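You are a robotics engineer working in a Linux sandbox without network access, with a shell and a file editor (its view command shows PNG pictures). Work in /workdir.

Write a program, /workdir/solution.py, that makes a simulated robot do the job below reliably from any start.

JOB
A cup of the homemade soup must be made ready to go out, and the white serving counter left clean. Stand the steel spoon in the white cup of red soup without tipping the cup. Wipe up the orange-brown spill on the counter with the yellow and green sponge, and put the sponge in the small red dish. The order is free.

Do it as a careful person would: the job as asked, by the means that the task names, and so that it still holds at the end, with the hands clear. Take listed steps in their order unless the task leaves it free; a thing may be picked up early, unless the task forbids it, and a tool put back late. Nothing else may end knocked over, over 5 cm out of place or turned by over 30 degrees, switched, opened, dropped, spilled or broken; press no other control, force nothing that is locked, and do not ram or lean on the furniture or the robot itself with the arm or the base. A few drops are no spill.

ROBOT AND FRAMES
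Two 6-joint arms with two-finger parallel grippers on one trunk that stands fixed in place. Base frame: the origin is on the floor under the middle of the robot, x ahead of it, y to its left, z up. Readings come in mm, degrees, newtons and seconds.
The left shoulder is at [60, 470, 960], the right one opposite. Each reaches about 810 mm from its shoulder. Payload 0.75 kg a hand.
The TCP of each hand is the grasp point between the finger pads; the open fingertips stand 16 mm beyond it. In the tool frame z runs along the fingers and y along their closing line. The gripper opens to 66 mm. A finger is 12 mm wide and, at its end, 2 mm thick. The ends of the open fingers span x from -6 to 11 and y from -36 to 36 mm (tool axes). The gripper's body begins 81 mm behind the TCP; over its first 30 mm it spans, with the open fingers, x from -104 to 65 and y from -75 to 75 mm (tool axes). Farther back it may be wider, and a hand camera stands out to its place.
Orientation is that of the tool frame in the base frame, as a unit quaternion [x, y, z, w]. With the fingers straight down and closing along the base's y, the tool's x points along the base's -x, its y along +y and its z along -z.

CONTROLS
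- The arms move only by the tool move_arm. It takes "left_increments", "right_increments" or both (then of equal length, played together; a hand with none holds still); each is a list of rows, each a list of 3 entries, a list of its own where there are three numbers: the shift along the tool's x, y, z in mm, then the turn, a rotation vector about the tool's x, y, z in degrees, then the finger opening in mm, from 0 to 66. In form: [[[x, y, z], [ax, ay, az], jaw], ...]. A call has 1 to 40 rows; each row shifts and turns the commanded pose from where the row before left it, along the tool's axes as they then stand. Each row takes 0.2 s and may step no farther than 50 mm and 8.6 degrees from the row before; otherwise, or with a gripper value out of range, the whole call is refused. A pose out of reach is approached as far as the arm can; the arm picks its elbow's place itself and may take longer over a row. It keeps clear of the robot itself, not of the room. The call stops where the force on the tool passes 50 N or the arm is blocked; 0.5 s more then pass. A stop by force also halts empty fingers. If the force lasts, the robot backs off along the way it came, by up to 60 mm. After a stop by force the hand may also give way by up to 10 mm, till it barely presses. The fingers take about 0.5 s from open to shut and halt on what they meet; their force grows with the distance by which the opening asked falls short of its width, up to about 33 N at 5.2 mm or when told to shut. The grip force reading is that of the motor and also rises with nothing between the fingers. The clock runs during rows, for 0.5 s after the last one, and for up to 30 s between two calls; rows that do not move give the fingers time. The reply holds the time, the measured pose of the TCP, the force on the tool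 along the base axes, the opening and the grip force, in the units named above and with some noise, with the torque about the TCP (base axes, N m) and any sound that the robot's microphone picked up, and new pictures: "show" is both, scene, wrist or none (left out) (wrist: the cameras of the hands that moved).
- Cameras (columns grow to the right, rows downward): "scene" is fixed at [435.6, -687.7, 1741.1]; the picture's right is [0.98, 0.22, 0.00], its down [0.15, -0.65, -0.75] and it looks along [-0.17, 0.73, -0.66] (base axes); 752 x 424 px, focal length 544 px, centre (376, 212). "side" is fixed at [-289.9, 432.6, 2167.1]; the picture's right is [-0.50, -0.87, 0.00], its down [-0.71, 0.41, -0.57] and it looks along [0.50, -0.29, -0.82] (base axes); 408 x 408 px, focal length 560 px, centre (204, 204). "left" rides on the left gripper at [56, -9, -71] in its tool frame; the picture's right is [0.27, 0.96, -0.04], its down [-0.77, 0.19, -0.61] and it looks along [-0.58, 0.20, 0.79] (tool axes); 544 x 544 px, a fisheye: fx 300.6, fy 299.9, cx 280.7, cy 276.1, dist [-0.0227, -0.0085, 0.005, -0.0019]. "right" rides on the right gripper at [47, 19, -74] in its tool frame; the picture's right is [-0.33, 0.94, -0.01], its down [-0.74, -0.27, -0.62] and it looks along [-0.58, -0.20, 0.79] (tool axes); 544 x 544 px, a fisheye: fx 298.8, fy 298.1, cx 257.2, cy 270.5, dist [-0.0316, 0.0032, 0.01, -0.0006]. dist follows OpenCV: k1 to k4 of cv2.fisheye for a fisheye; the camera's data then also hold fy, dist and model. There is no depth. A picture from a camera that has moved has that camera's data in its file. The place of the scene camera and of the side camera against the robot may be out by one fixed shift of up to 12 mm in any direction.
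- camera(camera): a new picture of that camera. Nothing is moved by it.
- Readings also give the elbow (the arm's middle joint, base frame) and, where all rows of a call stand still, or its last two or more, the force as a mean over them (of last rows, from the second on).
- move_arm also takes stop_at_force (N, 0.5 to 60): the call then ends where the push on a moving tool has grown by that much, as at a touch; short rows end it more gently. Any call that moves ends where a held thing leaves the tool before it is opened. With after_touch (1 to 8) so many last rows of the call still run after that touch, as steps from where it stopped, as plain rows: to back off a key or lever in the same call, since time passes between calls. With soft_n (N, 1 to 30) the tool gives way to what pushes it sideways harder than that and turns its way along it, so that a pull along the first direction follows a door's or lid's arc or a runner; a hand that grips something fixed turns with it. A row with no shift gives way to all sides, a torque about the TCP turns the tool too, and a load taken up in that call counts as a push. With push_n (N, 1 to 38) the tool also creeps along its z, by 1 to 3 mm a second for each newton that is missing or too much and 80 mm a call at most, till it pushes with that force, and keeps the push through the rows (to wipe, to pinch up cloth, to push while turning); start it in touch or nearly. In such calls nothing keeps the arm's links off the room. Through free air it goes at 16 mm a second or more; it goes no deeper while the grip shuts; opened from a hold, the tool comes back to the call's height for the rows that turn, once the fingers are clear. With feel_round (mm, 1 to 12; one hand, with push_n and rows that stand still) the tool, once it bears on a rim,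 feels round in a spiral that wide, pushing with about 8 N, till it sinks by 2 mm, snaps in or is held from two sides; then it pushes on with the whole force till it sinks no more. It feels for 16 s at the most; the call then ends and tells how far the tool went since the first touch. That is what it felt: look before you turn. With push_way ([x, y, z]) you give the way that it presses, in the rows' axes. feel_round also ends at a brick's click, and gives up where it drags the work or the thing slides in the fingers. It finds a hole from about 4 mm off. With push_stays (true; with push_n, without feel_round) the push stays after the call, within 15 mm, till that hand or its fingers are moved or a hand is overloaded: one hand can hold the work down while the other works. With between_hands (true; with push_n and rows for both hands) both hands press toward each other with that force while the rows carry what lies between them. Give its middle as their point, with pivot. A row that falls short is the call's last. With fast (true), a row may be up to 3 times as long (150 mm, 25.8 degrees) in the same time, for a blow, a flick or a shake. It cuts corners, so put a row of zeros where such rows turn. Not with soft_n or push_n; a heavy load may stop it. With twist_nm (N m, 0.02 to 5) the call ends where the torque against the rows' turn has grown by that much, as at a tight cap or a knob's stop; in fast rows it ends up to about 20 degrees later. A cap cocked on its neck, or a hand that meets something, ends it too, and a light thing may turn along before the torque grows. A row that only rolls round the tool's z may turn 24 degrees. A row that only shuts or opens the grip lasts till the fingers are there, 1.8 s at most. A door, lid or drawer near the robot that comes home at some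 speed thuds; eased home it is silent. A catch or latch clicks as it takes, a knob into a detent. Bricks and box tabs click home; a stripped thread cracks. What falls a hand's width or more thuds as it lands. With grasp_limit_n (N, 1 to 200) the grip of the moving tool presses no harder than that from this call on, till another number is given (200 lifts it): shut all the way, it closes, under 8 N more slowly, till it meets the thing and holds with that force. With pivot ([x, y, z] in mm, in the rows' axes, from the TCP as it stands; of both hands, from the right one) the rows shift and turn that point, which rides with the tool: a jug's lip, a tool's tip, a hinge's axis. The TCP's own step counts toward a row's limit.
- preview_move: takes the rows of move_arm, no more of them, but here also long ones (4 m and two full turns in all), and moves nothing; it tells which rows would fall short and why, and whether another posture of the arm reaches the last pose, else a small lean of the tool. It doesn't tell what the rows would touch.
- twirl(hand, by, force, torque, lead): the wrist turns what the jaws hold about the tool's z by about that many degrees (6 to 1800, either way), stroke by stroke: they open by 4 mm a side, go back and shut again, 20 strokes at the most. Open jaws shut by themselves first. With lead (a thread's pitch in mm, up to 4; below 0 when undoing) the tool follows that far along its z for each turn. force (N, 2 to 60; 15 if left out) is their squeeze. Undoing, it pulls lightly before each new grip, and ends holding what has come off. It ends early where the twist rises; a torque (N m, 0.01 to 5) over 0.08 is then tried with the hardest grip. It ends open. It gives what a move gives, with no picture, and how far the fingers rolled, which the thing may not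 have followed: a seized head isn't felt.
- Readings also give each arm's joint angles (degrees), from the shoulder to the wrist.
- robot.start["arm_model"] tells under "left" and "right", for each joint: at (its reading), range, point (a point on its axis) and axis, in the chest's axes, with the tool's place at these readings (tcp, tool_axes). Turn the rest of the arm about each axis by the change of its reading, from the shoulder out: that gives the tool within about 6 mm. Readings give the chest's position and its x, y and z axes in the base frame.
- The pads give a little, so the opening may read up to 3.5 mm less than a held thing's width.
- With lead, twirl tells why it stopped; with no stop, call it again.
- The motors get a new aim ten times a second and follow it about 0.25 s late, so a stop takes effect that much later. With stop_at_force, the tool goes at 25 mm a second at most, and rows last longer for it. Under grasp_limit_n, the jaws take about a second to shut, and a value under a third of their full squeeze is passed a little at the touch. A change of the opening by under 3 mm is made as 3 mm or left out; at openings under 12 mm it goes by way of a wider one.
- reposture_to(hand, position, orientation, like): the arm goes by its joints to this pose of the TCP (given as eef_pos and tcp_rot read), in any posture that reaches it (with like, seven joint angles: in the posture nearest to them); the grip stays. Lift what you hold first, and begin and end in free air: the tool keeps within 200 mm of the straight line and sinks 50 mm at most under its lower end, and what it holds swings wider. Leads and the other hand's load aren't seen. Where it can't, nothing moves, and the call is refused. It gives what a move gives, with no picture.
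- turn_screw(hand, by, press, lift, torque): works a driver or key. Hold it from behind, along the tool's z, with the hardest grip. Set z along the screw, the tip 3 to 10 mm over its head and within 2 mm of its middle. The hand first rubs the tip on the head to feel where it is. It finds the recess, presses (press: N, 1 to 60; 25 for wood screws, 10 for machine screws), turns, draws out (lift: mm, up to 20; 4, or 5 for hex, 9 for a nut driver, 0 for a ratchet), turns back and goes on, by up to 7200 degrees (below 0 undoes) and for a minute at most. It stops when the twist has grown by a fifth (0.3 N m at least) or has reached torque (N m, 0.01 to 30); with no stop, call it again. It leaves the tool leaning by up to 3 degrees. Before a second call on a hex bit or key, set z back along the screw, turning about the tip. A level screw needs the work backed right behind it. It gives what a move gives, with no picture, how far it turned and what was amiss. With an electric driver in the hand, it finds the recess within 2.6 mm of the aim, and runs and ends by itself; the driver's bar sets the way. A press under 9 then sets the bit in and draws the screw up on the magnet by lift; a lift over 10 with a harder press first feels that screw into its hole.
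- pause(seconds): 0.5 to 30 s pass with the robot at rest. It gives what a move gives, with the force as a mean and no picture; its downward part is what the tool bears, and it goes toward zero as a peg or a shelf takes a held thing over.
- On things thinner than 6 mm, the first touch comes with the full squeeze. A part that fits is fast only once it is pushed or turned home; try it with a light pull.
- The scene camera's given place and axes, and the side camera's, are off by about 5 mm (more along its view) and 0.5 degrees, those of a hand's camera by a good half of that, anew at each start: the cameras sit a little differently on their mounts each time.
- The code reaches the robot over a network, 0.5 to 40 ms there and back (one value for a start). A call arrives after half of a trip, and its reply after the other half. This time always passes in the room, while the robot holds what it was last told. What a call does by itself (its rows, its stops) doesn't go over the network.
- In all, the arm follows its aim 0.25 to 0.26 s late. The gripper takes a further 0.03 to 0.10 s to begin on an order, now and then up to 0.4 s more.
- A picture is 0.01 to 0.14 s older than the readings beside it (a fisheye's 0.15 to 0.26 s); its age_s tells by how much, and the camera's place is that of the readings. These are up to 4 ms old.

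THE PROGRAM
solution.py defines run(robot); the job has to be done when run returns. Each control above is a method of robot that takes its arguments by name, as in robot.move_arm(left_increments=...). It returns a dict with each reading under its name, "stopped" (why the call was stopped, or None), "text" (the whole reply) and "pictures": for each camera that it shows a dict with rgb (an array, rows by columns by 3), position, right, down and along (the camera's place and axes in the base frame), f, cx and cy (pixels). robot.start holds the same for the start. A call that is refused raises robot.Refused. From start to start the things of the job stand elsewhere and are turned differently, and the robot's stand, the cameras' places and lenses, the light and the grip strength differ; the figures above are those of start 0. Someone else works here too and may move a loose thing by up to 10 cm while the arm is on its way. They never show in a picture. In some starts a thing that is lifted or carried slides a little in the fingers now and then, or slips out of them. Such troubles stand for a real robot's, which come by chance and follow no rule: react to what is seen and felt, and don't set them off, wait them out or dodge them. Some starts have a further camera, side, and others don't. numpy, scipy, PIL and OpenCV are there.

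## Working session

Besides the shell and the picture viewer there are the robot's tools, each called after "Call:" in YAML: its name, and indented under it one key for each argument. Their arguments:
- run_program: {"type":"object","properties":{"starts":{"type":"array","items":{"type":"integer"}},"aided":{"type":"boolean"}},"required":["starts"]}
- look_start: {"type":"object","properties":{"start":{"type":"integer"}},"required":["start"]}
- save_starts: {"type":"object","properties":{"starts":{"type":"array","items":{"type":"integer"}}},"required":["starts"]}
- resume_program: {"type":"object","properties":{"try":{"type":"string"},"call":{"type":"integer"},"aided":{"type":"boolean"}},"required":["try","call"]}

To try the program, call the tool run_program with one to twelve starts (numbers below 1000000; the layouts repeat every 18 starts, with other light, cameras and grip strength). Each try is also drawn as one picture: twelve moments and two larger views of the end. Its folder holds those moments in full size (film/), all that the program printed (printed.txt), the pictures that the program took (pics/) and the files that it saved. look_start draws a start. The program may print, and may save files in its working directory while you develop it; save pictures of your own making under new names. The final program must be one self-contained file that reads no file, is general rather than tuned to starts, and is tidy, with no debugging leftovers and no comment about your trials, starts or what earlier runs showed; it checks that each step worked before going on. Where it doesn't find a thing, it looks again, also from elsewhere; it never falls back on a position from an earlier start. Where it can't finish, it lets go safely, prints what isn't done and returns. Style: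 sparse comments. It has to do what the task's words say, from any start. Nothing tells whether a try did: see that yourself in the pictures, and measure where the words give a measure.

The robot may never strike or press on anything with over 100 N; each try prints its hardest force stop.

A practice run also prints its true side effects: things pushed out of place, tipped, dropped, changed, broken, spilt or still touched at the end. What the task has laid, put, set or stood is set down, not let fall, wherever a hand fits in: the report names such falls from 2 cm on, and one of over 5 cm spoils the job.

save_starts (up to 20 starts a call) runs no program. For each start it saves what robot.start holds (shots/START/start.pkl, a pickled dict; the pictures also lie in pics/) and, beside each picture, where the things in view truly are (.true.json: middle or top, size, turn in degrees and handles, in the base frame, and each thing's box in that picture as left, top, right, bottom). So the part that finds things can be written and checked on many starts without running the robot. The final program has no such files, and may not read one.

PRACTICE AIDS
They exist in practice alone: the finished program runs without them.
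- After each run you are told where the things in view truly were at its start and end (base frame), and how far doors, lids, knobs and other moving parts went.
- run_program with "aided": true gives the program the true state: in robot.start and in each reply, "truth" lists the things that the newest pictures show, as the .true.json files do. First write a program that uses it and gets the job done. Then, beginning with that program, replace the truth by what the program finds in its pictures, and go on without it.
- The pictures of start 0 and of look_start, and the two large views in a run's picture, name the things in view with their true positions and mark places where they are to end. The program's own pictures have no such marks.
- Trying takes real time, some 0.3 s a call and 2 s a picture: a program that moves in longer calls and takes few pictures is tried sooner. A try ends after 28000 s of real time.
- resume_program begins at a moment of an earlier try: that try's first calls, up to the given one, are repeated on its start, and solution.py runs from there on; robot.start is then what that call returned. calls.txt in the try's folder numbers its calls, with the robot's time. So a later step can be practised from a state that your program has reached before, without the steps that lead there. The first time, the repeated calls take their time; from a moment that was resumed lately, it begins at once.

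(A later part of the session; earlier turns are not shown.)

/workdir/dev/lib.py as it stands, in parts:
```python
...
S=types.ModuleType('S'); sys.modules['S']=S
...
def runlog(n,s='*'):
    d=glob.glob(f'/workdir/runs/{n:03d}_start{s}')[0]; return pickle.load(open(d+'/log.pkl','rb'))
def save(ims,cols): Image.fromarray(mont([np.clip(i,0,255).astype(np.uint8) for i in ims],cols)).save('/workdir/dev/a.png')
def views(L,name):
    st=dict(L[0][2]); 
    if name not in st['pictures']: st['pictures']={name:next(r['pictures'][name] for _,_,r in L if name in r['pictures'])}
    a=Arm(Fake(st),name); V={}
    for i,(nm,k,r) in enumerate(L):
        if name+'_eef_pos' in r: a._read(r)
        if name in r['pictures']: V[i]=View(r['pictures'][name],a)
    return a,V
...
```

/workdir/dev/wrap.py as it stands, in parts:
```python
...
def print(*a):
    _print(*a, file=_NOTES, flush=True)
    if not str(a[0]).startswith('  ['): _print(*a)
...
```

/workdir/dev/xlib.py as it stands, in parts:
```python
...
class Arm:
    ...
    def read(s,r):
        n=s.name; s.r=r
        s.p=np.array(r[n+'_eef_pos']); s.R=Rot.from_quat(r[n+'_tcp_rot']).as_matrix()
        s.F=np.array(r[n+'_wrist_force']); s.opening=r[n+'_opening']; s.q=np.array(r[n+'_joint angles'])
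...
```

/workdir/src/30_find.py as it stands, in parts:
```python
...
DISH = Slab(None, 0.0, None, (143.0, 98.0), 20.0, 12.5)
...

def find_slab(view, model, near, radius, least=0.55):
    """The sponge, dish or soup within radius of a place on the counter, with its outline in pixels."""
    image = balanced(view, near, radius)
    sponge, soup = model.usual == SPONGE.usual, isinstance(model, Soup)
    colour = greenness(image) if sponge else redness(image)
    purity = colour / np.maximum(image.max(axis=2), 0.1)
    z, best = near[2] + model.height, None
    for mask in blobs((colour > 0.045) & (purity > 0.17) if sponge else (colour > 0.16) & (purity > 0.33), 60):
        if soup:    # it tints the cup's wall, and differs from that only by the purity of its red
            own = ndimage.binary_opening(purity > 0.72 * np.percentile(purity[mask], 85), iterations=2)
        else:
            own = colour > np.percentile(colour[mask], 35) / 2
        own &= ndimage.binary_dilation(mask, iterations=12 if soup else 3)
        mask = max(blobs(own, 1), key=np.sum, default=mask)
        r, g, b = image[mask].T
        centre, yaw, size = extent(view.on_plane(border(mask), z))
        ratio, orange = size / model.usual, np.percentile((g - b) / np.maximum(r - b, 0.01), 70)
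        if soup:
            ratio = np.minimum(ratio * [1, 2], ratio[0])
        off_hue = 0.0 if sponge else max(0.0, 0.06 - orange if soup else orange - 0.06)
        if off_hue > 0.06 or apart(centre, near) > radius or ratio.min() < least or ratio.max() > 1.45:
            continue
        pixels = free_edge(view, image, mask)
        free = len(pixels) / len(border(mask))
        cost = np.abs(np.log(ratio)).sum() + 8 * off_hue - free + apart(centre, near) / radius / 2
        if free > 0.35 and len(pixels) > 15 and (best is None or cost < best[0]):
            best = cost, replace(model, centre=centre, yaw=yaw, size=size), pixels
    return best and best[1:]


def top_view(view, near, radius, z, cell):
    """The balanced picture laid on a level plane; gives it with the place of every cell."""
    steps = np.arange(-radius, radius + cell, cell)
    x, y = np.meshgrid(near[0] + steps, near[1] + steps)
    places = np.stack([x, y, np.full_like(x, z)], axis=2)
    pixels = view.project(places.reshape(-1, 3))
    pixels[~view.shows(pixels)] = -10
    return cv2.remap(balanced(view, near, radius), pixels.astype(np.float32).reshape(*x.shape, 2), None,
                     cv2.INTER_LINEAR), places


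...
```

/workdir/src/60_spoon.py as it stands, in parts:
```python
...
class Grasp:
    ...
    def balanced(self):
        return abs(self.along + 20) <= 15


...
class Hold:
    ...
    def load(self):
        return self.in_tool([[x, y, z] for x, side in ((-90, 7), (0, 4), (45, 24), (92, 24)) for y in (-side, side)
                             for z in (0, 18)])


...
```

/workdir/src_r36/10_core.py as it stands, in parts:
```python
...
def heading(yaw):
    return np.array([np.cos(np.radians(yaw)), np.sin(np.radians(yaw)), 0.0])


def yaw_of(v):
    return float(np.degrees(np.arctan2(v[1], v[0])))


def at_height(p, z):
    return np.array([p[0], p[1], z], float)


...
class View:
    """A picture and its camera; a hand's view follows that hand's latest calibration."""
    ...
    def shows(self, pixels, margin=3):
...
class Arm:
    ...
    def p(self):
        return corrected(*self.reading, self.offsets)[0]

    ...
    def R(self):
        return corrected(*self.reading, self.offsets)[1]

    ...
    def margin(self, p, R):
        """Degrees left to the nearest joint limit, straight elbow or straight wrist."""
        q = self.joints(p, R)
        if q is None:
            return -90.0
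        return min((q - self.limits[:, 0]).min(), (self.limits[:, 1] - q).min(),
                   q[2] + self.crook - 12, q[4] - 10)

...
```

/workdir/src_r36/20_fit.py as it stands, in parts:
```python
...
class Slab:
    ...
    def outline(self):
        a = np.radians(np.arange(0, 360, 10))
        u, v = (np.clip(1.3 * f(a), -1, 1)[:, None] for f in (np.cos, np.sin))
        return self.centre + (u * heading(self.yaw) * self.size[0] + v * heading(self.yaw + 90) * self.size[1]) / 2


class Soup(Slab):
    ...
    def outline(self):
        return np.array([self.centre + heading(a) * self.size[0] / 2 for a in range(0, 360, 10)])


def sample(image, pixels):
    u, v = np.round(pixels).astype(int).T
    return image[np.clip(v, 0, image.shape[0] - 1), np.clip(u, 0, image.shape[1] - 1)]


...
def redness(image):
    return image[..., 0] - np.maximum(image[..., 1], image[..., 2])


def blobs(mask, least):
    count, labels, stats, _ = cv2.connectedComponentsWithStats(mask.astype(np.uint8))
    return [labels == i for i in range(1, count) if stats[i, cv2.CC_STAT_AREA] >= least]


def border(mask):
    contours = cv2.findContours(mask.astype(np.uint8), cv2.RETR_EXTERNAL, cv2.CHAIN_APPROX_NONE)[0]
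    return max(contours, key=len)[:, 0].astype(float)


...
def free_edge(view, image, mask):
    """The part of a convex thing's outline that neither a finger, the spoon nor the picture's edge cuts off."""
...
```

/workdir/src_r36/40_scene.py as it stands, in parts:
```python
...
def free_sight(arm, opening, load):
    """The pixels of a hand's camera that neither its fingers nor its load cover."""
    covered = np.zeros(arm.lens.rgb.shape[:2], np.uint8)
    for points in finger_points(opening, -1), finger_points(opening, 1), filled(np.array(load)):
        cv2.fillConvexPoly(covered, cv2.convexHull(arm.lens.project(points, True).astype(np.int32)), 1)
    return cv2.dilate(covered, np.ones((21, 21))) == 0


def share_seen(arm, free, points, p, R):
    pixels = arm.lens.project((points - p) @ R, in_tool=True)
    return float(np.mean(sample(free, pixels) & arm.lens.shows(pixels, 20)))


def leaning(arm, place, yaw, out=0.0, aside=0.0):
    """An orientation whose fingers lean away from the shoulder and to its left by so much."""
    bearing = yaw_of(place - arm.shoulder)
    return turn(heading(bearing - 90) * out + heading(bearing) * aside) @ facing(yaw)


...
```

Call:
run_program:
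  starts: [30,31,36,37,38,39,40,41,42,43,44,45]
  aided: true

```text
start 30: the program ran to its end; ended at 212 s after 173 calls; force stops 0; side effects: none; picture: runs/037_start30/film.png
truly, at the start (base frame, mm): soup spoon middle [455.0, -117.0, 984.0], turned -77.0 degrees; soup cup top [569.0, -188.0, 980.0], turned -128.0 degrees; sponge middle [425.0, 260.0, 991.0]; sponge dish top [551.0, 281.0, 978.0], turned 101.0 degrees; red sponge dish middle [551.0, 281.0, 981.0], turned 101.0 degrees; soup cup middle [569.0, -188.0, 1009.0], turned -128.0 degrees
truly, at the end (base frame, mm): soup spoon middle [602.0, -161.0, 1041.0], turned -138.0 degrees; soup cup top [569.0, -188.0, 980.0], turned -128.0 degrees; sponge middle [550.0, 279.0, 995.0]; sponge dish top [551.0, 281.0, 978.0], turned 101.0 degrees; red sponge dish middle [551.0, 281.0, 981.0], turned 101.0 degrees; mug middle [561.0, 757.0, 1033.0], turned 14.0 degrees; soup cup middle [569.0, -188.0, 1009.0], turned -128.0 degrees
The job is done.

start 31: the program ran to its end; ended at 297 s after 220 calls; force stops 0; side effects: none; picture: runs/037_start31/film.png
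truly, at the start (base frame, mm): soup spoon middle [392.0, -75.0, 972.0], turned -95.0 degrees; sponge middle [393.0, 236.0, 979.0]; sponge dish top [436.0, 431.0, 967.0], turned 177.0 degrees; red sponge dish middle [436.0, 431.0, 970.0], turned 177.0 degrees
truly, at the end (base frame, mm): soup spoon middle [599.0, -107.0, 1029.0], turned 154.0 degrees; soup cup top [562.0, -87.0, 969.0], turned -86.0 degrees; sponge middle [436.0, 434.0, 983.0]; red sponge dish middle [436.0, 431.0, 970.0], turned 177.0 degrees; mug middle [447.0, 762.0, 1021.0], turned -40.0 degrees
Trouble: the spoon has slipped out
The job is done.

start 36: the program ran to its end; ended at 228 s after 181 calls; force stops 0; side effects: none; picture: runs/037_start36/film.png
truly, at the start (base frame, mm): soup spoon middle [335.0, -139.0, 959.0], turned 79.0 degrees; soup cup top [502.0, -61.0, 956.0], turned 32.0 degrees; sponge middle [348.0, 212.0, 966.0]; sponge dish top [378.0, 403.0, 954.0], turned -54.0 degrees; red sponge dish middle [378.0, 403.0, 957.0], turned -54.0 degrees; soup cup middle [502.0, -61.0, 984.0], turned 32.0 degrees
truly, at the end (base frame, mm): soup spoon middle [534.0, -89.0, 1016.0], turned 144.0 degrees; sponge middle [369.0, 394.0, 970.0]; red sponge dish middle [378.0, 403.0, 957.0], turned -54.0 degrees; mug middle [478.0, 711.0, 1008.0], turned -31.0 degrees; cup rack middle [514.0, 789.0, 1013.0], turned -91.0 degrees
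The job is done.

start 37: the program ran to its end; ended at 303 s after 370 calls; force stops 0; side effects: none; picture: runs/037_start37/film.png
truly, at the start (base frame, mm): soup spoon middle [305.0, -89.0, 988.0], turned -89.0 degrees; soup cup top [438.0, -44.0, 985.0], turned -125.0 degrees; sponge middle [320.0, 225.0, 996.0]; sponge dish top [328.0, 361.0, 983.0], turned 94.0 degrees; red sponge dish middle [328.0, 361.0, 986.0], turned 94.0 degrees; soup cup middle [438.0, -44.0, 1014.0], turned -125.0 degrees
truly, at the end (base frame, mm): soup spoon middle [477.0, -23.0, 1046.0], turned -150.0 degrees; soup cup top [438.0, -44.0, 985.0], turned -125.0 degrees; sponge middle [319.0, 225.0, 996.0]; sponge dish top [328.0, 361.0, 983.0], turned 94.0 degrees; red sponge dish middle [328.0, 361.0, 986.0], turned 94.0 degrees; mug middle [423.0, 744.0, 1038.0], turned -29.0 degrees; cup rack middle [456.0, 826.0, 1044.0], turned -89.0 degrees
Trouble: the dish is not to be seen
Trouble: the dish is not to be seen
Trouble: the dish is not to be seen
Trouble: the dish is not to be seen
Trouble: the dish is not to be seen
Trouble: the dish is not to be seen
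Trouble: the dish is not to be seen
Trouble: the dish is not to be seen
Trouble: the dish is not to be seen
Trouble: the dish is not to be seen
Not done: the sponge is not in the dish

start 38: the program ran to its end; ended at 234 s after 186 calls; force stops 0; side effects: none; picture: runs/037_start38/film.png
truly, at the start (base frame, mm): soup spoon middle [372.0, -99.0, 944.0], turned -84.0 degrees; sponge middle [386.0, 228.0, 951.0]; sponge dish top [504.0, 324.0, 939.0], turned -27.0 degrees; soup cup middle [500.0, -113.0, 968.0], turned -84.0 degrees; red sponge dish middle [504.0, 324.0, 942.0], turned -27.0 degrees
truly, at the end (base frame, mm): soup spoon middle [501.0, -71.0, 998.0], turned -93.0 degrees; soup cup top [500.0, -112.0, 941.0], turned -84.0 degrees; sponge middle [504.0, 325.0, 955.0]; sponge dish top [504.0, 325.0, 939.0], turned -27.0 degrees; red sponge dish middle [504.0, 325.0, 942.0], turned -27.0 degrees; mug middle [482.0, 721.0, 991.0], turned -29.0 degrees; cup rack middle [513.0, 799.0, 996.0], turned -89.0 degrees; mug middle [563.0, 782.0, 991.0], turned -89.0 degrees
The job is done.

start 39: the program ran to its end; ended at 224 s after 177 calls; force stops 0; side effects: none; picture: runs/037_start39/film.png
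truly, at the start (base frame, mm): soup spoon middle [374.0, 129.0, 991.0], turned -90.0 degrees; sponge middle [358.0, 482.0, 998.0]; sponge dish top [501.0, 578.0, 985.0], turned -81.0 degrees; soup cup middle [464.0, 52.0, 1016.0], turned -90.0 degrees; red sponge dish middle [501.0, 578.0, 988.0], turned -81.0 degrees; far fridge door middle [-51.0, -704.0, 1153.0], turned to 0.0 degrees (shut 0.0, open 110.0)
truly, at the end (base frame, mm): soup spoon middle [507.0, 52.0, 1048.0], turned 180.0 degrees; soup cup top [464.0, 52.0, 987.0], turned -90.0 degrees; sponge middle [501.0, 574.0, 1002.0]; sponge dish top [501.0, 578.0, 985.0], turned -81.0 degrees; red sponge dish middle [501.0, 578.0, 988.0], turned -81.0 degrees; far fridge door middle [-51.0, -704.0, 1153.0], turned to 0.0 degrees (shut 0.0, open 110.0)
truly, parts that move: far fridge door turns from 0 (shut) to 110 (open) degrees: 0 at the start, 0 to 0 on the way, 0 at the end
The job is done.

start 40: the program ran to its end; ended at 207 s after 168 calls; force stops 0; side effects: none; picture: runs/037_start40/film.png
truly, at the start (base frame, mm): soup spoon middle [361.0, 464.0, 961.0], turned -56.0 degrees; sponge middle [197.0, 706.0, 968.0]; sponge dish top [139.0, 837.0, 956.0], turned 116.0 degrees; far fridge door middle [642.0, -428.0, 1119.0], turned to 0.0 degrees (shut 0.0, open 110.0); soup cup middle [448.0, 565.0, 986.0], turned -79.0 degrees; near fridge door middle [229.0, -862.0, 1119.0], turned to 0.0 degrees (shut 0.0, open 110.0)
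truly, at the end (base frame, mm): soup spoon middle [460.0, 525.0, 1017.0], turned 105.0 degrees; soup cup top [448.0, 565.0, 958.0], turned -79.0 degrees; sponge middle [138.0, 835.0, 972.0]; sponge dish top [139.0, 838.0, 956.0], turned 116.0 degrees; soup cup middle [448.0, 565.0, 986.0], turned -79.0 degrees; far fridge door middle [642.0, -428.0, 1119.0], turned to 0.0 degrees (shut 0.0, open 110.0); near fridge door middle [229.0, -862.0, 1119.0], turned to 0.0 degrees (shut 0.0, open 110.0)
truly, parts that move: far fridge door turns from 0 (shut) to 110 (open) degrees: 0 at the start, 0 to 0 on the way, 0 at the end; near fridge door turns from 0 (shut) to 110 (open) degrees: 0 at the start, 0 to 0 on the way, 0 at the end
The job is done.

start 41: the program ran to its end; ended at 303 s after 226 calls; force stops 0; side effects: none; picture: runs/037_start41/film.png
truly, at the start (base frame, mm): soup spoon middle [357.0, 7.0, 936.0], turned -80.0 degrees; soup cup top [450.0, -120.0, 933.0], turned -102.0 degrees; sponge middle [360.0, 316.0, 943.0]; sponge dish top [375.0, 478.0, 931.0], turned 101.0 degrees; red sponge dish middle [375.0, 478.0, 934.0], turned 101.0 degrees; soup cup middle [450.0, -120.0, 961.0], turned -102.0 degrees
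truly, at the end (base frame, mm): soup spoon middle [420.0, -150.0, 992.0], turned 37.0 degrees; soup cup top [450.0, -121.0, 933.0], turned -102.0 degrees; sponge middle [375.0, 476.0, 947.0]; sponge dish top [379.0, 477.0, 931.0], turned 101.0 degrees; red sponge dish middle [379.0, 477.0, 934.0], turned 101.0 degrees; mug middle [447.0, 806.0, 983.0], turned -27.0 degrees; soup cup middle [450.0, -121.0, 961.0], turned -102.0 degrees
Trouble: the spoon is not under the hand
Trouble: the spoon is out of this hand's reach
The job is done.

start 42: the program ran to its end; ended at 255 s after 201 calls; force stops 0; side effects: none; picture: runs/037_start42/film.png
truly, at the start (base frame, mm): soup spoon middle [407.0, -62.0, 939.0], turned 86.0 degrees; soup cup top [563.0, -89.0, 936.0], turned -131.0 degrees; sponge middle [437.0, 232.0, 946.0]; sponge dish top [421.0, 379.0, 934.0], turned 173.0 degrees; red sponge dish middle [421.0, 379.0, 937.0], turned 173.0 degrees; soup cup middle [563.0, -89.0, 963.0], turned -131.0 degrees
truly, at the end (base frame, mm): soup spoon middle [602.0, -99.0, 994.0], turned 168.0 degrees; soup cup top [563.0, -89.0, 936.0], turned -131.0 degrees; sponge middle [426.0, 381.0, 950.0]; sponge dish top [421.0, 379.0, 934.0], turned 173.0 degrees; red sponge dish middle [421.0, 379.0, 937.0], turned 173.0 degrees; mug middle [495.0, 693.0, 986.0], turned -33.0 degrees; cup rack middle [531.0, 768.0, 992.0], turned -93.0 degrees; mug middle [579.0, 748.0, 986.0], turned -93.0 degrees; mug middle [502.0, 848.0, 986.0], turned 27.0 degrees
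Trouble: the spoon is not under the hand
The job is done.

start 43: the program ran to its end; ended at 218 s after 179 calls; force stops 0; side effects: none; picture: runs/037_start43/film.png
truly, at the start (base frame, mm): soup spoon middle [392.0, -134.0, 928.0], turned -74.0 degrees; sponge middle [357.0, 208.0, 935.0]; sponge dish top [345.0, 329.0, 923.0], turned -92.0 degrees; red sponge dish middle [345.0, 329.0, 926.0], turned -92.0 degrees; soup cup middle [495.0, -12.0, 952.0], turned -89.0 degrees
truly, at the end (base frame, mm): soup spoon middle [454.0, -13.0, 983.0], turned 6.0 degrees; soup cup top [495.0, -12.0, 925.0], turned -89.0 degrees; sponge middle [350.0, 330.0, 939.0]; sponge dish top [345.0, 329.0, 923.0], turned -92.0 degrees; red sponge dish middle [345.0, 329.0, 926.0], turned -92.0 degrees; mug middle [413.0, 718.0, 975.0], turned -28.0 degrees; cup rack middle [443.0, 796.0, 981.0], turned -88.0 degrees; mug middle [493.0, 780.0, 975.0], turned -88.0 degrees; mug middle [407.0, 872.0, 975.0], turned 32.0 degrees; brown serving tray middle [432.0, 835.0, 930.0], turned -88.0 degrees
The job is done.

start 44: the program ran to its end; ended at 239 s after 179 calls; force stops 0; side effects: none; picture: runs/037_start44/film.png
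truly, at the start (base frame, mm): soup spoon middle [255.0, -198.0, 975.0], turned -91.0 degrees; soup cup top [460.0, -6.0, 972.0], turned -99.0 degrees; sponge middle [297.0, 200.0, 982.0]; sponge dish top [330.0, 446.0, 970.0], turned -80.0 degrees; soup cup middle [460.0, -6.0, 1000.0], turned -99.0 degrees; red sponge dish middle [330.0, 446.0, 973.0], turned -80.0 degrees
truly, at the end (base frame, mm): soup spoon middle [502.0, -11.0, 1033.0], turned 173.0 degrees; soup cup top [460.0, -6.0, 972.0], turned -99.0 degrees; sponge middle [321.0, 437.0, 986.0]; sponge dish top [330.0, 446.0, 970.0], turned -80.0 degrees; red sponge dish middle [330.0, 446.0, 973.0], turned -80.0 degrees; mug middle [447.0, 709.0, 1024.0], turned -33.0 degrees; cup rack middle [486.0, 788.0, 1030.0], turned -93.0 degrees; mug middle [536.0, 766.0, 1024.0], turned -93.0 degrees
The job is done.

start 45: the program ran to its end; ended at 325 s after 241 calls; force stops 0; side effects: spoon was dropped, not set down; picture: runs/037_start45/film.png
truly, at the start (base frame, mm): soup spoon middle [374.0, -103.0, 978.0], turned -80.0 degrees; sponge middle [367.0, 204.0, 985.0]; sponge dish top [443.0, 344.0, 973.0], turned 171.0 degrees; red sponge dish middle [443.0, 344.0, 976.0], turned 171.0 degrees
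truly, at the end (base frame, mm): soup spoon middle [593.0, -126.0, 978.0], turned 155.0 degrees; sponge middle [442.0, 346.0, 990.0]; sponge dish top [443.0, 344.0, 973.0], turned 171.0 degrees; red sponge dish middle [443.0, 344.0, 976.0], turned 171.0 degrees; mug middle [431.0, 733.0, 1028.0], turned -24.0 degrees; cup rack middle [458.0, 817.0, 1034.0], turned -84.0 degrees; mug middle [511.0, 804.0, 1028.0], turned -84.0 degrees
Trouble: the spoon has slipped out
Trouble: the cup is out of reach
Trouble: the cup is out of reach
Trouble: the cup is out of reach
Trouble: the cup is out of reach
Trouble: the cup is out of reach
Trouble: the cup is out of reach
Trouble: the cup is out of reach
Trouble: the cup is out of reach
Trouble: the cup is out of reach
Trouble: a pose is out of reach
Not done: the spoon does not stand in the cup
```

```bash
cd /workdir && head -70 runs/037_start37/notes.txt | cut -c1-200; echo ......; cut -c1-220 runs/037_start45/notes.txt | tail -55
```

```text
3 dish 1  [321.4 360.0 999.6] 6.58 [142.2 98.2] [-0.0 0.0 0.1 2.1 -0.8 -0.0] miss 0.64 0.53
3 dish 1  [321.4 360.0 999.6] 6.58 [142.2 98.2] [-0.0 0.0 0.1 2.1 -0.8 -0.0] miss 0.64 0.53
6 dish 2  [332.7 369.1 995.1] 5.28 [143.7 98.8] [-0.0 0.2 -0.2 4.0 -1.7 1.9] miss 0.64 2.45
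9 dish 3  [331.0 371.5 997.2] 6.07 [142.3 97.9] [-0.0 0.1 -0.1 4.3 -1.3 1.1] miss 0.66 2.33
12 stains ((3123 [333.5 120.1 984.7]))
15 sponge 1  [326.9 238.6 1015.2] 94.5 [94.6 64.7] [-0.0 0.0 -0.3 4.4 -1.1 1.2] miss 0.39 0.04
15 sponge 1  [326.9 238.6 1015.2] 94.5 [94.6 64.7] [-0.0 0.0 -0.3 4.4 -1.1 1.2] miss 0.39 0.04
18 sponge 2  [327.8 238.4 1015.0] 94.4 [95.1 65.0] [-0.0 0.0 -0.4 4.4 -0.9 1.1] miss 0.41 0.10
22 sponge 3  [329.2 238.6 1014.3] 94.7 [95.6 65.3] [-0.0 -0.1 -0.2 4.6 -1.0 0.9] miss 0.46 0.20
26 sponge 4  [329.6 238.9 1014.1] 94.8 [95.6 65.2] [-0.0 -0.1 -0.2 4.8 -1.2 0.8] miss 0.50 0.34
40 top [-1.7 0.3 -23.3] 30.4 [0.2 0.5 0.7]
46 w [28.9 -4.7 0.8] 8.20
47 w [21.6 20.4 -0.1] 8.50
48 w [4.5 33.3 -0.2] 7.90
49 w [-18.8 24.3 -0.3] 8.30
50 w [-30.4 -1.1 0.3] 7.40
51 w [-23.9 -22.2 0.1] 7.80
52 w [-3.5 -32.8 0.3] 7.40
53 w [18.1 -22.9 0.1] 7.70
54 w [29.4 -0.7 -0.9] 7.70
55 w [23.6 22.2 -0.8] 7.50
56 w [5.2 33.2 -0.9] 8.40
57 w [-20.2 23.9 -0.7] 7.70
58 w [-31.5 -1.5 1.0] 7.50
59 w [-22.5 -21.0 0.3] 6.90
60 w [-2.8 -32.4 0.7] 7.50
61 w [19.8 -22.1 0.5] 7.90
62 w [28.2 -1.0 -0.9] 7.60
64 glance 0.48
67 stains ()
67 glance 0.25
72 glance 0.36
77 glance 0.36
82 glance 0.36
Trouble: the dish is not to be seen
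88 glance 0.36
93 glance 0.36
98 glance 0.36
103 glance 0.36
Trouble: the dish is not to be seen
109 glance 0.36
114 glance 0.36
119 glance 0.36
124 glance 0.36
Trouble: the dish is not to be seen
130 glance 0.36
135 glance 0.36
140 glance 0.36
145 glance 0.36
Trouble: the dish is not to be seen
151 glance 0.36
156 glance 0.36
161 glance 0.36
166 glance 0.36
Trouble: the dish is not to be seen
172 glance 0.36
177 glance 0.36
182 glance 0.36
187 glance 0.36
Trouble: the dish is not to be seen
193 glance 0.36
198 glance 0.36
203 glance 0.36
208 glance 0.36
Trouble: the dish is not to be seen
214 glance 0.36
219 glance 0.36
224 glance 0.36
229 glance 0.36
Trouble: the dish is not to be seen
......
115 cup 3  [613.3 -33.1 1014.3] 15.4 [78.2 83.5] [0.0 -0.9 0.1 1.1 -0.9 1.2] miss 0.71 1.02
115 release 8.00 [47.7 37.3 62.1 -79.9 49.3 -52.5]
118 cup 4  [610.9 -34.0 1017.5] 15.4 [77.4 82.4] [0.0 -0.7 -0.4 1.0 -0.6 1.3] miss 0.70 0.78
118 release 8.05 [47.9 36.7 62.8 -79.8 49.2 -52.6]
121 cup 4  [611.6 -34.8 1014.7] 15.4 [77.2 82.1] [-0.0 -0.2 -0.8 1.0 -0.4 1.3] miss 0.74 0.70
124 spoon ([375.4 -98.3 978.5] 280.0 0.69)
127 spoon ([379.4 -96.3 978.5] 280.0 0.57)
127 style right 9.31 Grasp(along=-20, pitch=10, roll=0)
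130 spoon ([376.7 -97.8 978.5] 281.0 0.64)
133 spoon ([376.7 -97.8 978.5] 281.0 0.69)
149 shut [-1.5 -0.3 -4.6] 7.80 973.4
152 hold 7.80 33.0 0.93 -20 10
153 release 8.07 [47.9 36.3 63.8 -80.2 48.9 -51.8]
  [154 row 6 (right hand): the held thing left the tool]
Trouble: the spoon has slipped out
164 cup 1  [616.1 -30.7 1010.0] 131.4 [77.3 82.1] [-0.0 -0.0 -0.9 1.1 -0.5 1.3] miss 0.67 0.12
164 cup 1  [616.1 -30.7 1010.0] 15.4 [77.3 82.1] [-0.0 -0.0 -0.9 1.1 -0.5 1.3] miss 0.67 0.12
167 cup 1  [613.2 -32.1 1010.3] 132.8 [77.3 82.1] [-0.0 0.2 -0.8 1.1 -0.6 1.3] miss 0.42 0.21
167 cup 1  [613.2 -32.1 1010.3] 131.4 [77.3 82.1] [-0.0 0.2 -0.8 1.1 -0.6 1.3] miss 0.42 0.21
170 cup 1  [614.3 -32.3 1010.5] 121.2 [77.3 82.0] [-0.0 0.4 -0.9 0.9 -0.9 1.2] miss 0.51 0.22
170 cup 1  [614.3 -32.3 1010.5] 132.8 [77.3 82.0] [-0.0 0.4 -0.9 0.9 -0.9 1.2] miss 0.51 0.22
176 cup 1  [612.4 -45.3 1010.3] 51.3 [76.6 81.6] [-0.0 -0.4 0.2 -0.6 -0.3 0.4] miss 0.77 1.33
176 cup 1  [612.4 -45.3 1010.3] 132.8 [76.6 81.6] [-0.0 -0.4 0.2 -0.6 -0.3 0.4] miss 0.77 1.33
179 cup 2  [610.6 -39.8 1012.8] 132.8 [76.5 81.7] [-0.0 -0.7 0.8 -0.3 -0.8 -0.5] miss 1.06 1.93
185 cup 3  [611.5 -39.5 1015.2] 132.8 [77.2 82.4] [-0.0 -0.6 0.7 0.0 -1.0 -0.8] miss 1.06 2.79
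185 release 14.6 [-42.4 42.5 51.7 53.7 17.7 85.2]
188 cup 4  [609.3 -39.1 1016.1] 132.8 [76.5 81.6] [-0.0 -0.6 0.7 -0.3 -1.0 -0.4] miss 1.02 2.18
188 release 14.0 [-42.6 42.0 52.6 55.5 17.6 83.2]
191 cup 4  [607.7 -37.6 1018.6] 132.8 [75.7 80.9] [-0.0 -0.3 -0.3 -0.4 -0.2 -0.7] miss 1.34 1.78
194 spoon ([395.8 -10.7 983.0] 290.0 0.75)
197 spoon ([393.8 -10.7 983.0] 290.0 0.75)
197 style left 16.0 Grasp(along=-20, pitch=10, roll=0)
201 spoon ([394.4 -9.4 983.0] 291.0 0.58)
204 spoon ([393.5 -9.7 983.0] 290.0 0.66)
216 shut [0.4 0.9 -7.8] 7.80 975.5
219 hold 7.80 32.8 0.89 -21 10
220 release 13.7 [-42.7 41.1 54.2 55.8 16.8 83.3]
226 hold 7.30 32.8 0.66 -18 18
226 below 0 0
226 glance 0.79 [-155.1 -41.7 173.9]
229 hold 7.30 33.0 0.62 -18 18
229 cup 1  [604.5 -41.7 1011.7] 115.2 [75.8 81.0] [0.0 0.2 0.1 -0.4 0.1 -0.3] miss 0.64 1.93
229 cup 1  [604.5 -41.7 1011.7] 132.8 [75.8 81.0] [0.0 0.2 0.1 -0.4 0.1 -0.3] miss 0.64 1.93
Trouble: the cup is out of reach
Trouble: the cup is out of reach
Trouble: the cup is out of reach
Trouble: the cup is out of reach
Trouble: the cup is out of reach
Trouble: the cup is out of reach
Trouble: the cup is out of reach
Trouble: the cup is out of reach
Trouble: the cup is out of reach
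Trouble: a pose is out of reach
  [call 239: heard: thud]
Not done: the spoon does not stand in the cup
```

```bash
cd /workdir/dev && cat pick.py | head -30; grep -n "" ../runs/037_start37/calls.txt | sed -n 64,84p | cut -c1-120; python3 pick.py 0.7 3 37.37:9,67,70,75,80
```

```text
import sys
from lib import *
# pick.py scale cols run.start:call,call ...
sc=float(sys.argv[1]); ims=[]
for a in sys.argv[3:]:
    rs,cs=a.split(':'); n,s=rs.split('.'); L=runlog(int(n),s)
    for c in cs.split(','):
        c=int(c)
        while not L[c][2]['pictures']: c-=1
        im=np.array(list(L[c][2]['pictures'].values())[0]['rgb']); im=cv2.resize(im,None,fx=sc,fy=sc,interpolation=cv2.INTER_AREA); cv2.putText(im,f'{rs}:{c}',(3,18),0,.6,(255,255,0),2); ims.append(im)
save(ims,int(sys.argv[2]))
64:64 80.0 s move_arm
65:65 83.4 s move_arm
66:66 84.2 s move_arm
67:67 84.2 s camera
68:68 89.7 s move_arm
69:69 90.4 s move_arm
70:70 90.4 s camera
71:71 90.5 s camera
72:72 90.5 s camera
73:73 91.6 s move_arm
74:74 92.3 s move_arm
75:75 92.4 s camera
76:76 92.4 s camera
77:77 92.5 s camera
78:78 93.5 s move_arm
79:79 94.3 s move_arm
80:80 94.3 s camera
81:81 94.4 s camera
82:82 94.4 s camera
83:83 95.5 s move_arm
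84:84 96.2 s move_arm
```

View /workdir/dev/a.png

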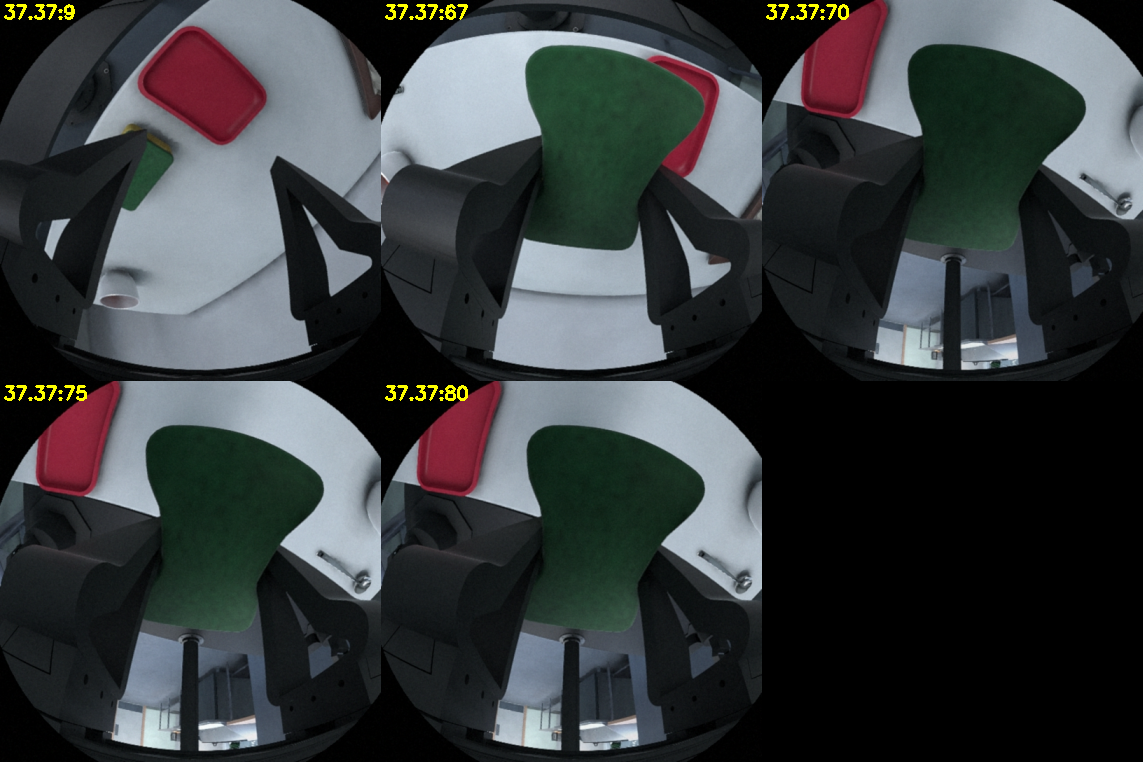

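```bash
cd /workdir/dev && cat lib.py; ls; sed -n 1,40p t35.py
```

```text
import glob,types,sys,pickle,os
import numpy as np
sys.path.insert(0,'/workdir/dev')
from geo import truth,load,mont
from PIL import Image
np.set_printoptions(precision=1,suppress=True,linewidth=200)
S=types.ModuleType('S'); sys.modules['S']=S
exec(compile(''.join(open(f).read() for f in sorted(glob.glob('/workdir/src/*.py'))),'S','exec'),S.__dict__)
S.note=lambda *a:None
from S import *
class Fake:
    def __init__(s,d): s.start=d
def runlog(n,s='*'):
    d=glob.glob(f'/workdir/runs/{n:03d}_start{s}')[0]; return pickle.load(open(d+'/log.pkl','rb'))
def save(ims,cols): Image.fromarray(mont([np.clip(i,0,255).astype(np.uint8) for i in ims],cols)).save('/workdir/dev/a.png')
def views(L,name):
    st=dict(L[0][2]); 
    if name not in st['pictures']: st['pictures']={name:next(r['pictures'][name] for _,_,r in L if name in r['pictures'])}
    a=Arm(Fake(st),name); V={}
    for i,(nm,k,r) in enumerate(L):
        if name+'_eef_pos' in r: a._read(r)
        if name in r['pictures']: V[i]=View(r['pictures'][name],a)
    return a,V
def cupset():
    D=pickle.load(open('/workdir/dev/cups.pkl','rb'))
    for tag,v,place,t in D:
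        v.rgb=cv2.GaussianBlur(np.asarray(v.data["rgb"], np.float32), (0, 0), 0.8); yield tag,v,place,t; v.rgb=None
a.png
b.png
cups.pkl
e1.py
e10.py
e2.py
e3.py
e4.py
e5.py
e6.py
e7.py
e8.py
e8a.py
e9.py
geo.py
handset.pkl
heldset.pkl
kin.py
lib.py
mkcup.py
mkheld.py
mkset.py
mont.py
nearcup.py
old_core.py
old_fit.py
path.py
pick.py
scene0.png
scene1.png
scene2.png
show.py
spoononly.py
sum.py
t1.py
t10.py
t11.py
t12.py
t13.py
t2.py
t20.py
t21.py
t22.py
t23.py
t24.py
t25.py
t26.py
t27.py
t28.py
t29.py
t3.py
t30.py
t31.py
t32.py
t33.py
t34.py
t35.py
t4.py
t5.py
t6.py
t7.py
t8.py
t9.py
wrap.py
xlib.py
from lib import *
from types import SimpleNamespace as NS
from multiprocessing import Pool
import inspect
cv2.setNumThreads(1)
D=[d for d in pickle.load(open('handset.pkl','rb')) if d['opening']<40]
src=open('/workdir/src/30_find.py').read(); src=src[src.index('def handle_scores'):src.index('def soup_maps')].replace('> 0.38','> -1').replace('np.arange(-9, 9.1)','np.arange(-9, 9.1, 1.5)')
VAR=[(0.01,0.03,3.3),(0.01,0.03,4.3),(0.008,0.04,4.3)]
def one(d):
    a=NS(reading=d['reading'],opening=d['opening'],offsets=d['offsets'],mount=d['mount']); v=View(d['pic'],a); t=d['t']; out=[]
    for lo,sc,g in VAR:
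        exec(src.replace('- 0.01) / 0.03',f'- {lo}) / {sc}').replace('3.3',str(g)),S.__dict__)
        c=at_height(t['centre'],t['foot_top_z'][0]); s=S.trace_spoon(v,c,t['yaw']); c=s.centre
        out.append([s.score,*c[:2]]+[S.trace_spoon(v,c+heading(t['yaw'])*a+heading(t['yaw']+90)*b,t['yaw']).score for a,b in ((60,0),(-60,0),(0,40))])
    return out
D=[d for i,d in enumerate(D) if d['tag'].startswith('36') or i%2==0]
R=np.array(Pool(2).map(one,D)); np.set_printoptions(precision=2); print(R.shape)
for k,v in enumerate(VAR):
    print(v,'true',np.sort(R[:,k,0])[:12],np.median(R[:,k,0]),'false',np.sort(R[:,k,3:].ravel())[::-1][:10],'moved',np.sort(np.linalg.norm(R[:,k,1:3]-R[:,0,1:3],axis=1))[::-1][:6])
print([D[i]['tag'] for i in np.argsort(R[:,2,0])[:8]])
```

```bash
cd /workdir/dev && cat > t36.py <<'E'
from lib import *
L=runlog(37,37); a,V=views(L,'left'); a.offsets=np.array([0,-.1,-.2,4.8,-1.2,.8])
src=open('/workdir/src/30_find.py').read(); src=src[src.index('def find_slab'):src.index('def top_view')]
src=src.replace("        if off_hue > 0.06 or","        print(centre,size,ratio,orange)\n        if off_hue > 0.06 or").replace("        if free > 0.35","        print(free,len(pixels))\n        if free > 0.35")
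exec(src,S.__dict__)
for i in (9,70,75):
    r=S.find_slab(V[i],DISH,np.array([331,371.5,984.]),160,.45); print(i,r and r[0])
    print(V[i].reading[0],V[i].reading[1],yaw_of(-V[i].reading[1][:,0]))
for i in (71,72):
    v=View(list(L[i][2]['pictures'].values())[0]); r=S.find_slab(v,DISH,np.array([331,200,984.]),700,.55); print(i,r and r[0])
E
python3 t36.py
```

```text
[332.1 376.1 996.5] [146. 100.] [1. 1.] -0.17420368
1.0 423
9 Slab(centre=array([332.1, 376.1, 996.5]), yaw=6.470362186431885, size=array([146., 100.]), usual=(143.0, 98.0), corner=20.0, height=12.5)
[ 297.9  322.3 1140.6] [[-0.6  0.8  0.1]
 [ 0.8  0.6  0.2]
 [ 0.1  0.2 -1. ]] -53.56127920751082
[330.  375.2 996.5] [143.4 102. ] [1. 1.] -0.1669852
0.2627906976744186 113
70 None
[ 317.3  204.2 1126.2] [[ 1.   0.3 -0.1]
 [ 0.3 -1.  -0. ]
 [-0.1  0.  -1. ]] -164.99775538872254
[328.5 375.4 996.5] [140.3 102.4] [1. 1.] -0.16675341
0.21052631578947367 88
75 None
[ 314.1  197.4 1126.4] [[ 1.   0.3 -0.1]
 [ 0.3 -1.  -0. ]
 [-0.1  0.  -1. ]] -165.4486311194302
[379.9 347.6 996.5] [97.7 26. ] [0.7 0.3] -0.12166002
[-383.6  125.6  996.5] [133.6  19.5] [0.9 0.2] -0.15005511
[435.5 -25.8 996.5] [67.3 61.8] [0.5 0.6] 0.19864541
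71 None
[438.  -63.9 996.5] [75.4 57.9] [0.5 0.6] 0.21753198
[321.8 364.1 996.5] [146.8 100.4] [1. 1.] -0.09622421
0.7522935779816514 164
72 Slab(centre=array([321.8, 364.1, 996.5]), yaw=4.362110614776611, size=array([146.8, 100.4]), usual=(143.0, 98.0), corner=20.0, height=12.5)
```

```bash
cd /workdir/dev && cat > t36.py <<'E'
from lib import *
L=runlog(37,37); a,V=views(L,'left'); a.offsets=np.array([0,-.1,-.2,4.8,-1.2,.8])
ims=[]
for i in (70,75):
    v=V[i]; image=balanced(v,np.array([331,371.5,984.]),160); mask=max(blobs(redness(image)>0.16,60),key=np.sum)
    im=v.rgb.copy()
    for u,w in border(mask).astype(int): im[w,u]=(0,0,255)
    for u,w in np.round(free_edge(v,image,mask)).astype(int): cv2.circle(im,(int(u),int(w)),1,(0,255,0),-1)
    ims.append(cv2.resize(im[:272,:272],None,fx=2,fy=2))
save(ims,2)
E
python3 t36.py
```

```text
(no output)
```

View /workdir/dev/a.png

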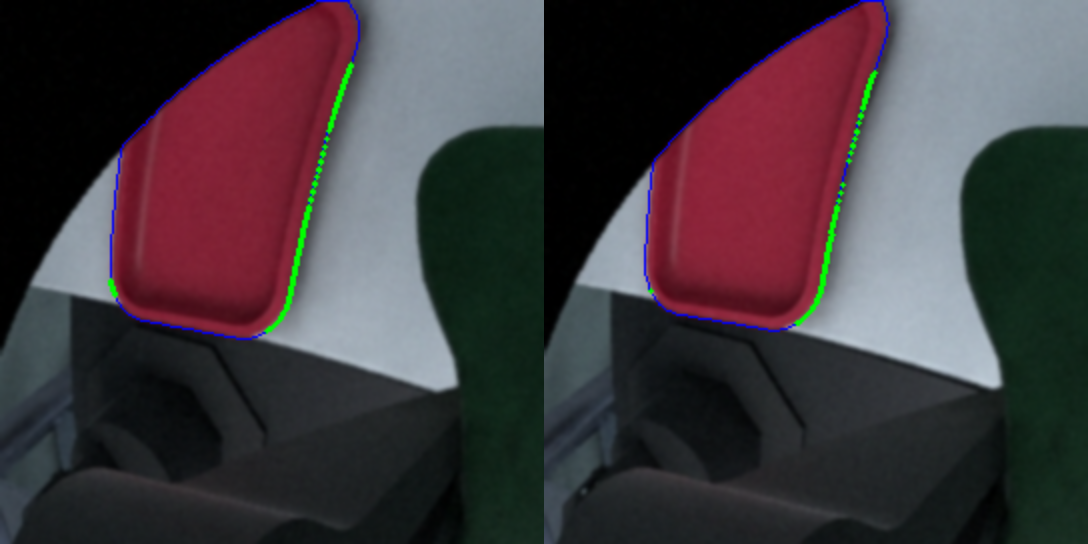

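```bash
cd /workdir/dev && grep -h "glance" ../runs/03[4-7]_start*/notes.txt | awk 'NF==3{print $3}' | sort -n | tr '\n' ' '; cat > t37.py <<'E'
from lib import *
L=runlog(37,37); a,V=views(L,'left'); a.offsets=np.array([0,-.1,-.2,4.8,-1.2,.8])
sole=np.array([0.8,0,23.7]); load=[sole+[x,y,z] for x in (-52,52) for y in (-37,37) for z in (0,-35)]
free=free_sight(a,40,load)
im=V[70].rgb.copy(); im[~free]=im[~free]*.5+[60,0,0]; 
uv=np.argwhere(np.ones(free.shape))[:,::-1]; sh=a.lens.shows(uv,20).reshape(free.shape); im[~sh]+=[0,0,80]
save([im],1)
dish=replace(DISH,centre=np.array([331,371.5,997.]),yaw=6,size=np.array([142,98.])); pts=dish.outline()
out=[]
for d,b,h,yaw,o,s in product((70,100,130,160,200),range(0,360,30),(80,120,160,200),range(0,360,15),(0,15,30),(0,)):
    place=at_height(dish.centre+heading(b)*d,984+h); R=leaning(a,place,yaw,o,s); p=place-R@sole
    if a.margin(p,R)>5: out.append((share_seen(a,free,pts,p,R),d,b,h,yaw,o,s))
out=np.array(out); np.set_printoptions(precision=2)
for b in range(0,360,30):
    o=out[out[:,2]==b]; print(o[np.argsort(-o[:,0]+o[:,3]/1500+o[:,5]/300)[:2]].ravel())
E
python3 t37.py
```

```text
0.24 0.25 0.25 0.31 0.32 0.33 0.33 0.34 0.34 0.34 0.35 0.35 0.36 0.36 0.36 0.36 0.36 0.36 0.36 0.36 0.36 0.36 0.36 0.36 0.36 0.36 0.36 0.36 0.36 0.36 0.36 0.36 0.36 0.36 0.36 0.36 0.36 0.36 0.36 0.36 0.36 0.36 0.36 0.36 0.36 0.36 0.36 0.36 0.36 0.36 0.36 0.36 0.36 0.36 0.37 0.37 0.38 0.38 0.38 0.39 0.39 0.41 0.42 0.42 0.43 0.43 0.45 0.46 0.46 0.46 0.46 0.47 0.47 0.48 0.48 0.48 0.48 0.48 0.48 0.48 0.48 0.48 0.49 0.49 0.49 0.50 0.50 0.50 0.50 0.50 0.51 0.52 0.52 0.53 0.54 0.54 0.55 0.56 0.56 0.56 0.57 0.57 0.58 0.58 0.59 0.61 0.62 0.62 0.71 0.73 0.80 0.85 0.85 [  0.67 200.     0.    80.   180.    30.     0.     0.61 200.     0.    80.   150.    30.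     0.  ]
[  0.86 200.    30.    80.   195.    30.     0.     0.67 200.    30.   120.   195.    30.     0.  ]
[  0.67 200.    60.    80.   225.    30.     0.     0.53 200.    60.   160.   330.     0.     0.  ]
[  0.58 200.    90.   200.   345.     0.     0.     0.58 200.    90.   200.     0.     0.     0.  ]
[  0.64 200.   120.   200.    15.    15.     0.     0.61 200.   120.   160.    15.    15.     0.  ]
[  0.61 130.   150.   160.    60.     0.     0.     0.56  70.   150.   120.    75.     0.     0.  ]
[  0.56 200.   180.   160.    75.     0.     0.     0.53 200.   180.   160.    90.     0.     0.  ]
[  0.58 160.   210.   200.   105.     0.     0.     0.58 200.   210.   200.   105.     0.     0.  ]
[  0.56 200.   240.   200.   135.     0.     0.     0.53 200.   240.   160.   150.     0.     0.  ]
[  0.78 200.   270.    80.    75.    30.     0.     0.64 200.   270.    80.    90.    30.     0.  ]
[  0.86 200.   300.    80.   105.    30.     0.     0.64 200.   300.    80.   120.    30.     0.  ]
[  1.   200.   330.    80.   135.    30.     0.     0.72 200.   330.   120.   135.    30.     0.  ]
```

View /workdir/dev/a.png

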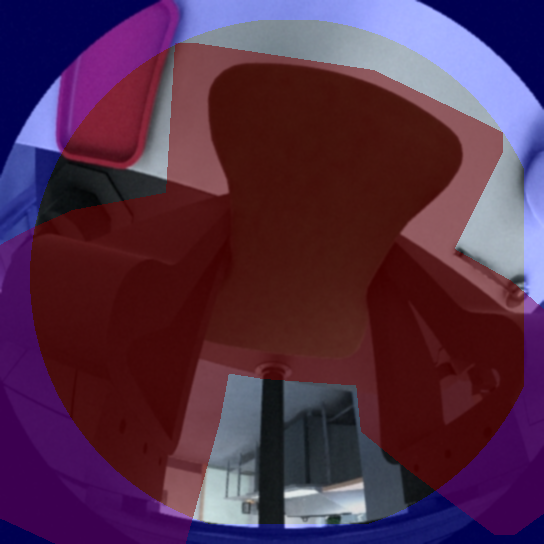

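```bash
cd /workdir/dev && cat > t38.py <<'E'
from lib import *
for s in range(0,36,4):
    st=pickle.load(open(f'/workdir/shots/{s}/start.pkl','rb'))
    for n in ('left','right'):
        d=st['pictures'].get(n)
        if not d: continue
        g=np.asarray(d['rgb']).astype(float).max(axis=2); rs=[]
        for a in (35,45,55,125,135,145,215,225,235,305,315,325):
            r=np.arange(240,340); px=np.c_[d['cx']+r*np.cos(np.radians(a)),d['cy']+r*np.sin(np.radians(a))]; v=sample(g,px)
            k=np.where(v>60)[0]; rs.append(r[k[-1]] if len(k) else 0)
        print(s,n,round(d['f']),round(d['cx']),round(d['cy']),np.array(rs), round(max(rs)/d['f'],3))
E
python3 t38.py
```

```text
0 left 301 281 276 [333   0   0 313 324   0 324 324 324 265 323 332] 1.108
0 right 299 257 270 [  0 317 306   0 251 266 339 329 328 325 328 329] 1.135
4 left 279 261 256 [  0 259 250 298 306   0 306 305 306   0 305 306] 1.096
4 right 277 256 268 [255 281 297 296 297 301 301 301 301 300 301 301] 1.087
8 left 282 271 261 [  0   0   0 291 299   0 304 304 303   0   0   0] 1.076
8 right 302 276 270 [  0 290 290   0   0 248 325 325 325 324 325 327] 1.081
12 left 271 285 272 [  0   0   0 274 293   0 293 294 293 293 277   0] 1.086
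12 right 274 264 264 [  0 275 270 246   0 263 307 307 307 307 307 307] 1.122
16 left 269 284 275 [283 248   0 275 287   0 283 295 296 285   0   0] 1.102
16 right 296 276 268 [  0   0 325   0 254 266 325 326 325 324 325 325] 1.101
20 left 272 268 276 [240   0   0 292 295   0 294 290 295   0   0   0] 1.084
20 right 271 266 263 [  0 296 296   0   0 243   0   0 295 260 294 294] 1.091
24 left 286 267 279 [304 258   0 302 273   0 305 294 304   0   0 304] 1.066
24 right 277 267 270 [  0 285 270   0   0 243 302 303 303 302 303 304] 1.097
28 left 278 273 275 [266   0 265 296 266   0 284 288 294   0   0   0] 1.066
28 right 267 272 277 [  0 288 270   0   0 242 294 294 294 294 294 294] 1.1
32 left 286 272 288 [  0   0   0 309   0 307 311 312 311 266 242 255] 1.092
32 right 286 276 275 [  0 303 291   0 260 311 312 312 312 311 312 312] 1.093
```

```bash
cd /workdir/dev && cat > t38.py <<'E'
from lib import *
out=[]
for d0 in sorted(glob.glob('/workdir/runs/03[457]_start*')):
    L=pickle.load(open(d0+'/log.pkl','rb'))
    for n in ('left','right'):
        P=[r['pictures'][n] for _,_,r in L if n in r['pictures']]
        if len(P)<5: continue
        d=P[0]; g=np.max([np.asarray(p['rgb']).max(axis=2) for p in P],axis=0).astype(float); rs=[]
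        for a in (215,225,235,305,315,325):
            r=np.arange(240,340); px=np.c_[d['cx']+r*np.cos(np.radians(a)),d['cy']+r*np.sin(np.radians(a))]; v=sample(g,px)
            k=np.where(v>0.85*np.median(v[20:35]))[0]; rs.append(r[k[-1]] if len(k) else 0)
        out.append(np.median(rs)/d['f'])
np.set_printoptions(precision=3); print(np.sort(out))
E
python3 t38.py
```

```text
[1.002 1.019 1.025 1.027 1.029 1.037 1.038 1.039 1.047 1.049 1.051 1.053 1.054 1.055 1.055 1.055 1.058 1.058 1.06  1.061 1.062 1.063 1.063 1.067 1.069 1.07  1.07  1.071 1.071 1.071 1.071 1.071 1.073
 1.074 1.075 1.075 1.078 1.079 1.079 1.08  1.081 1.082 1.083 1.085 1.085 1.088 1.093 1.093 1.096 1.096 1.098 1.098 1.099 1.1   1.1   1.1   1.102 1.104 1.106 1.108 1.119 1.119 1.12  1.12  1.122 1.137
 1.139]
```

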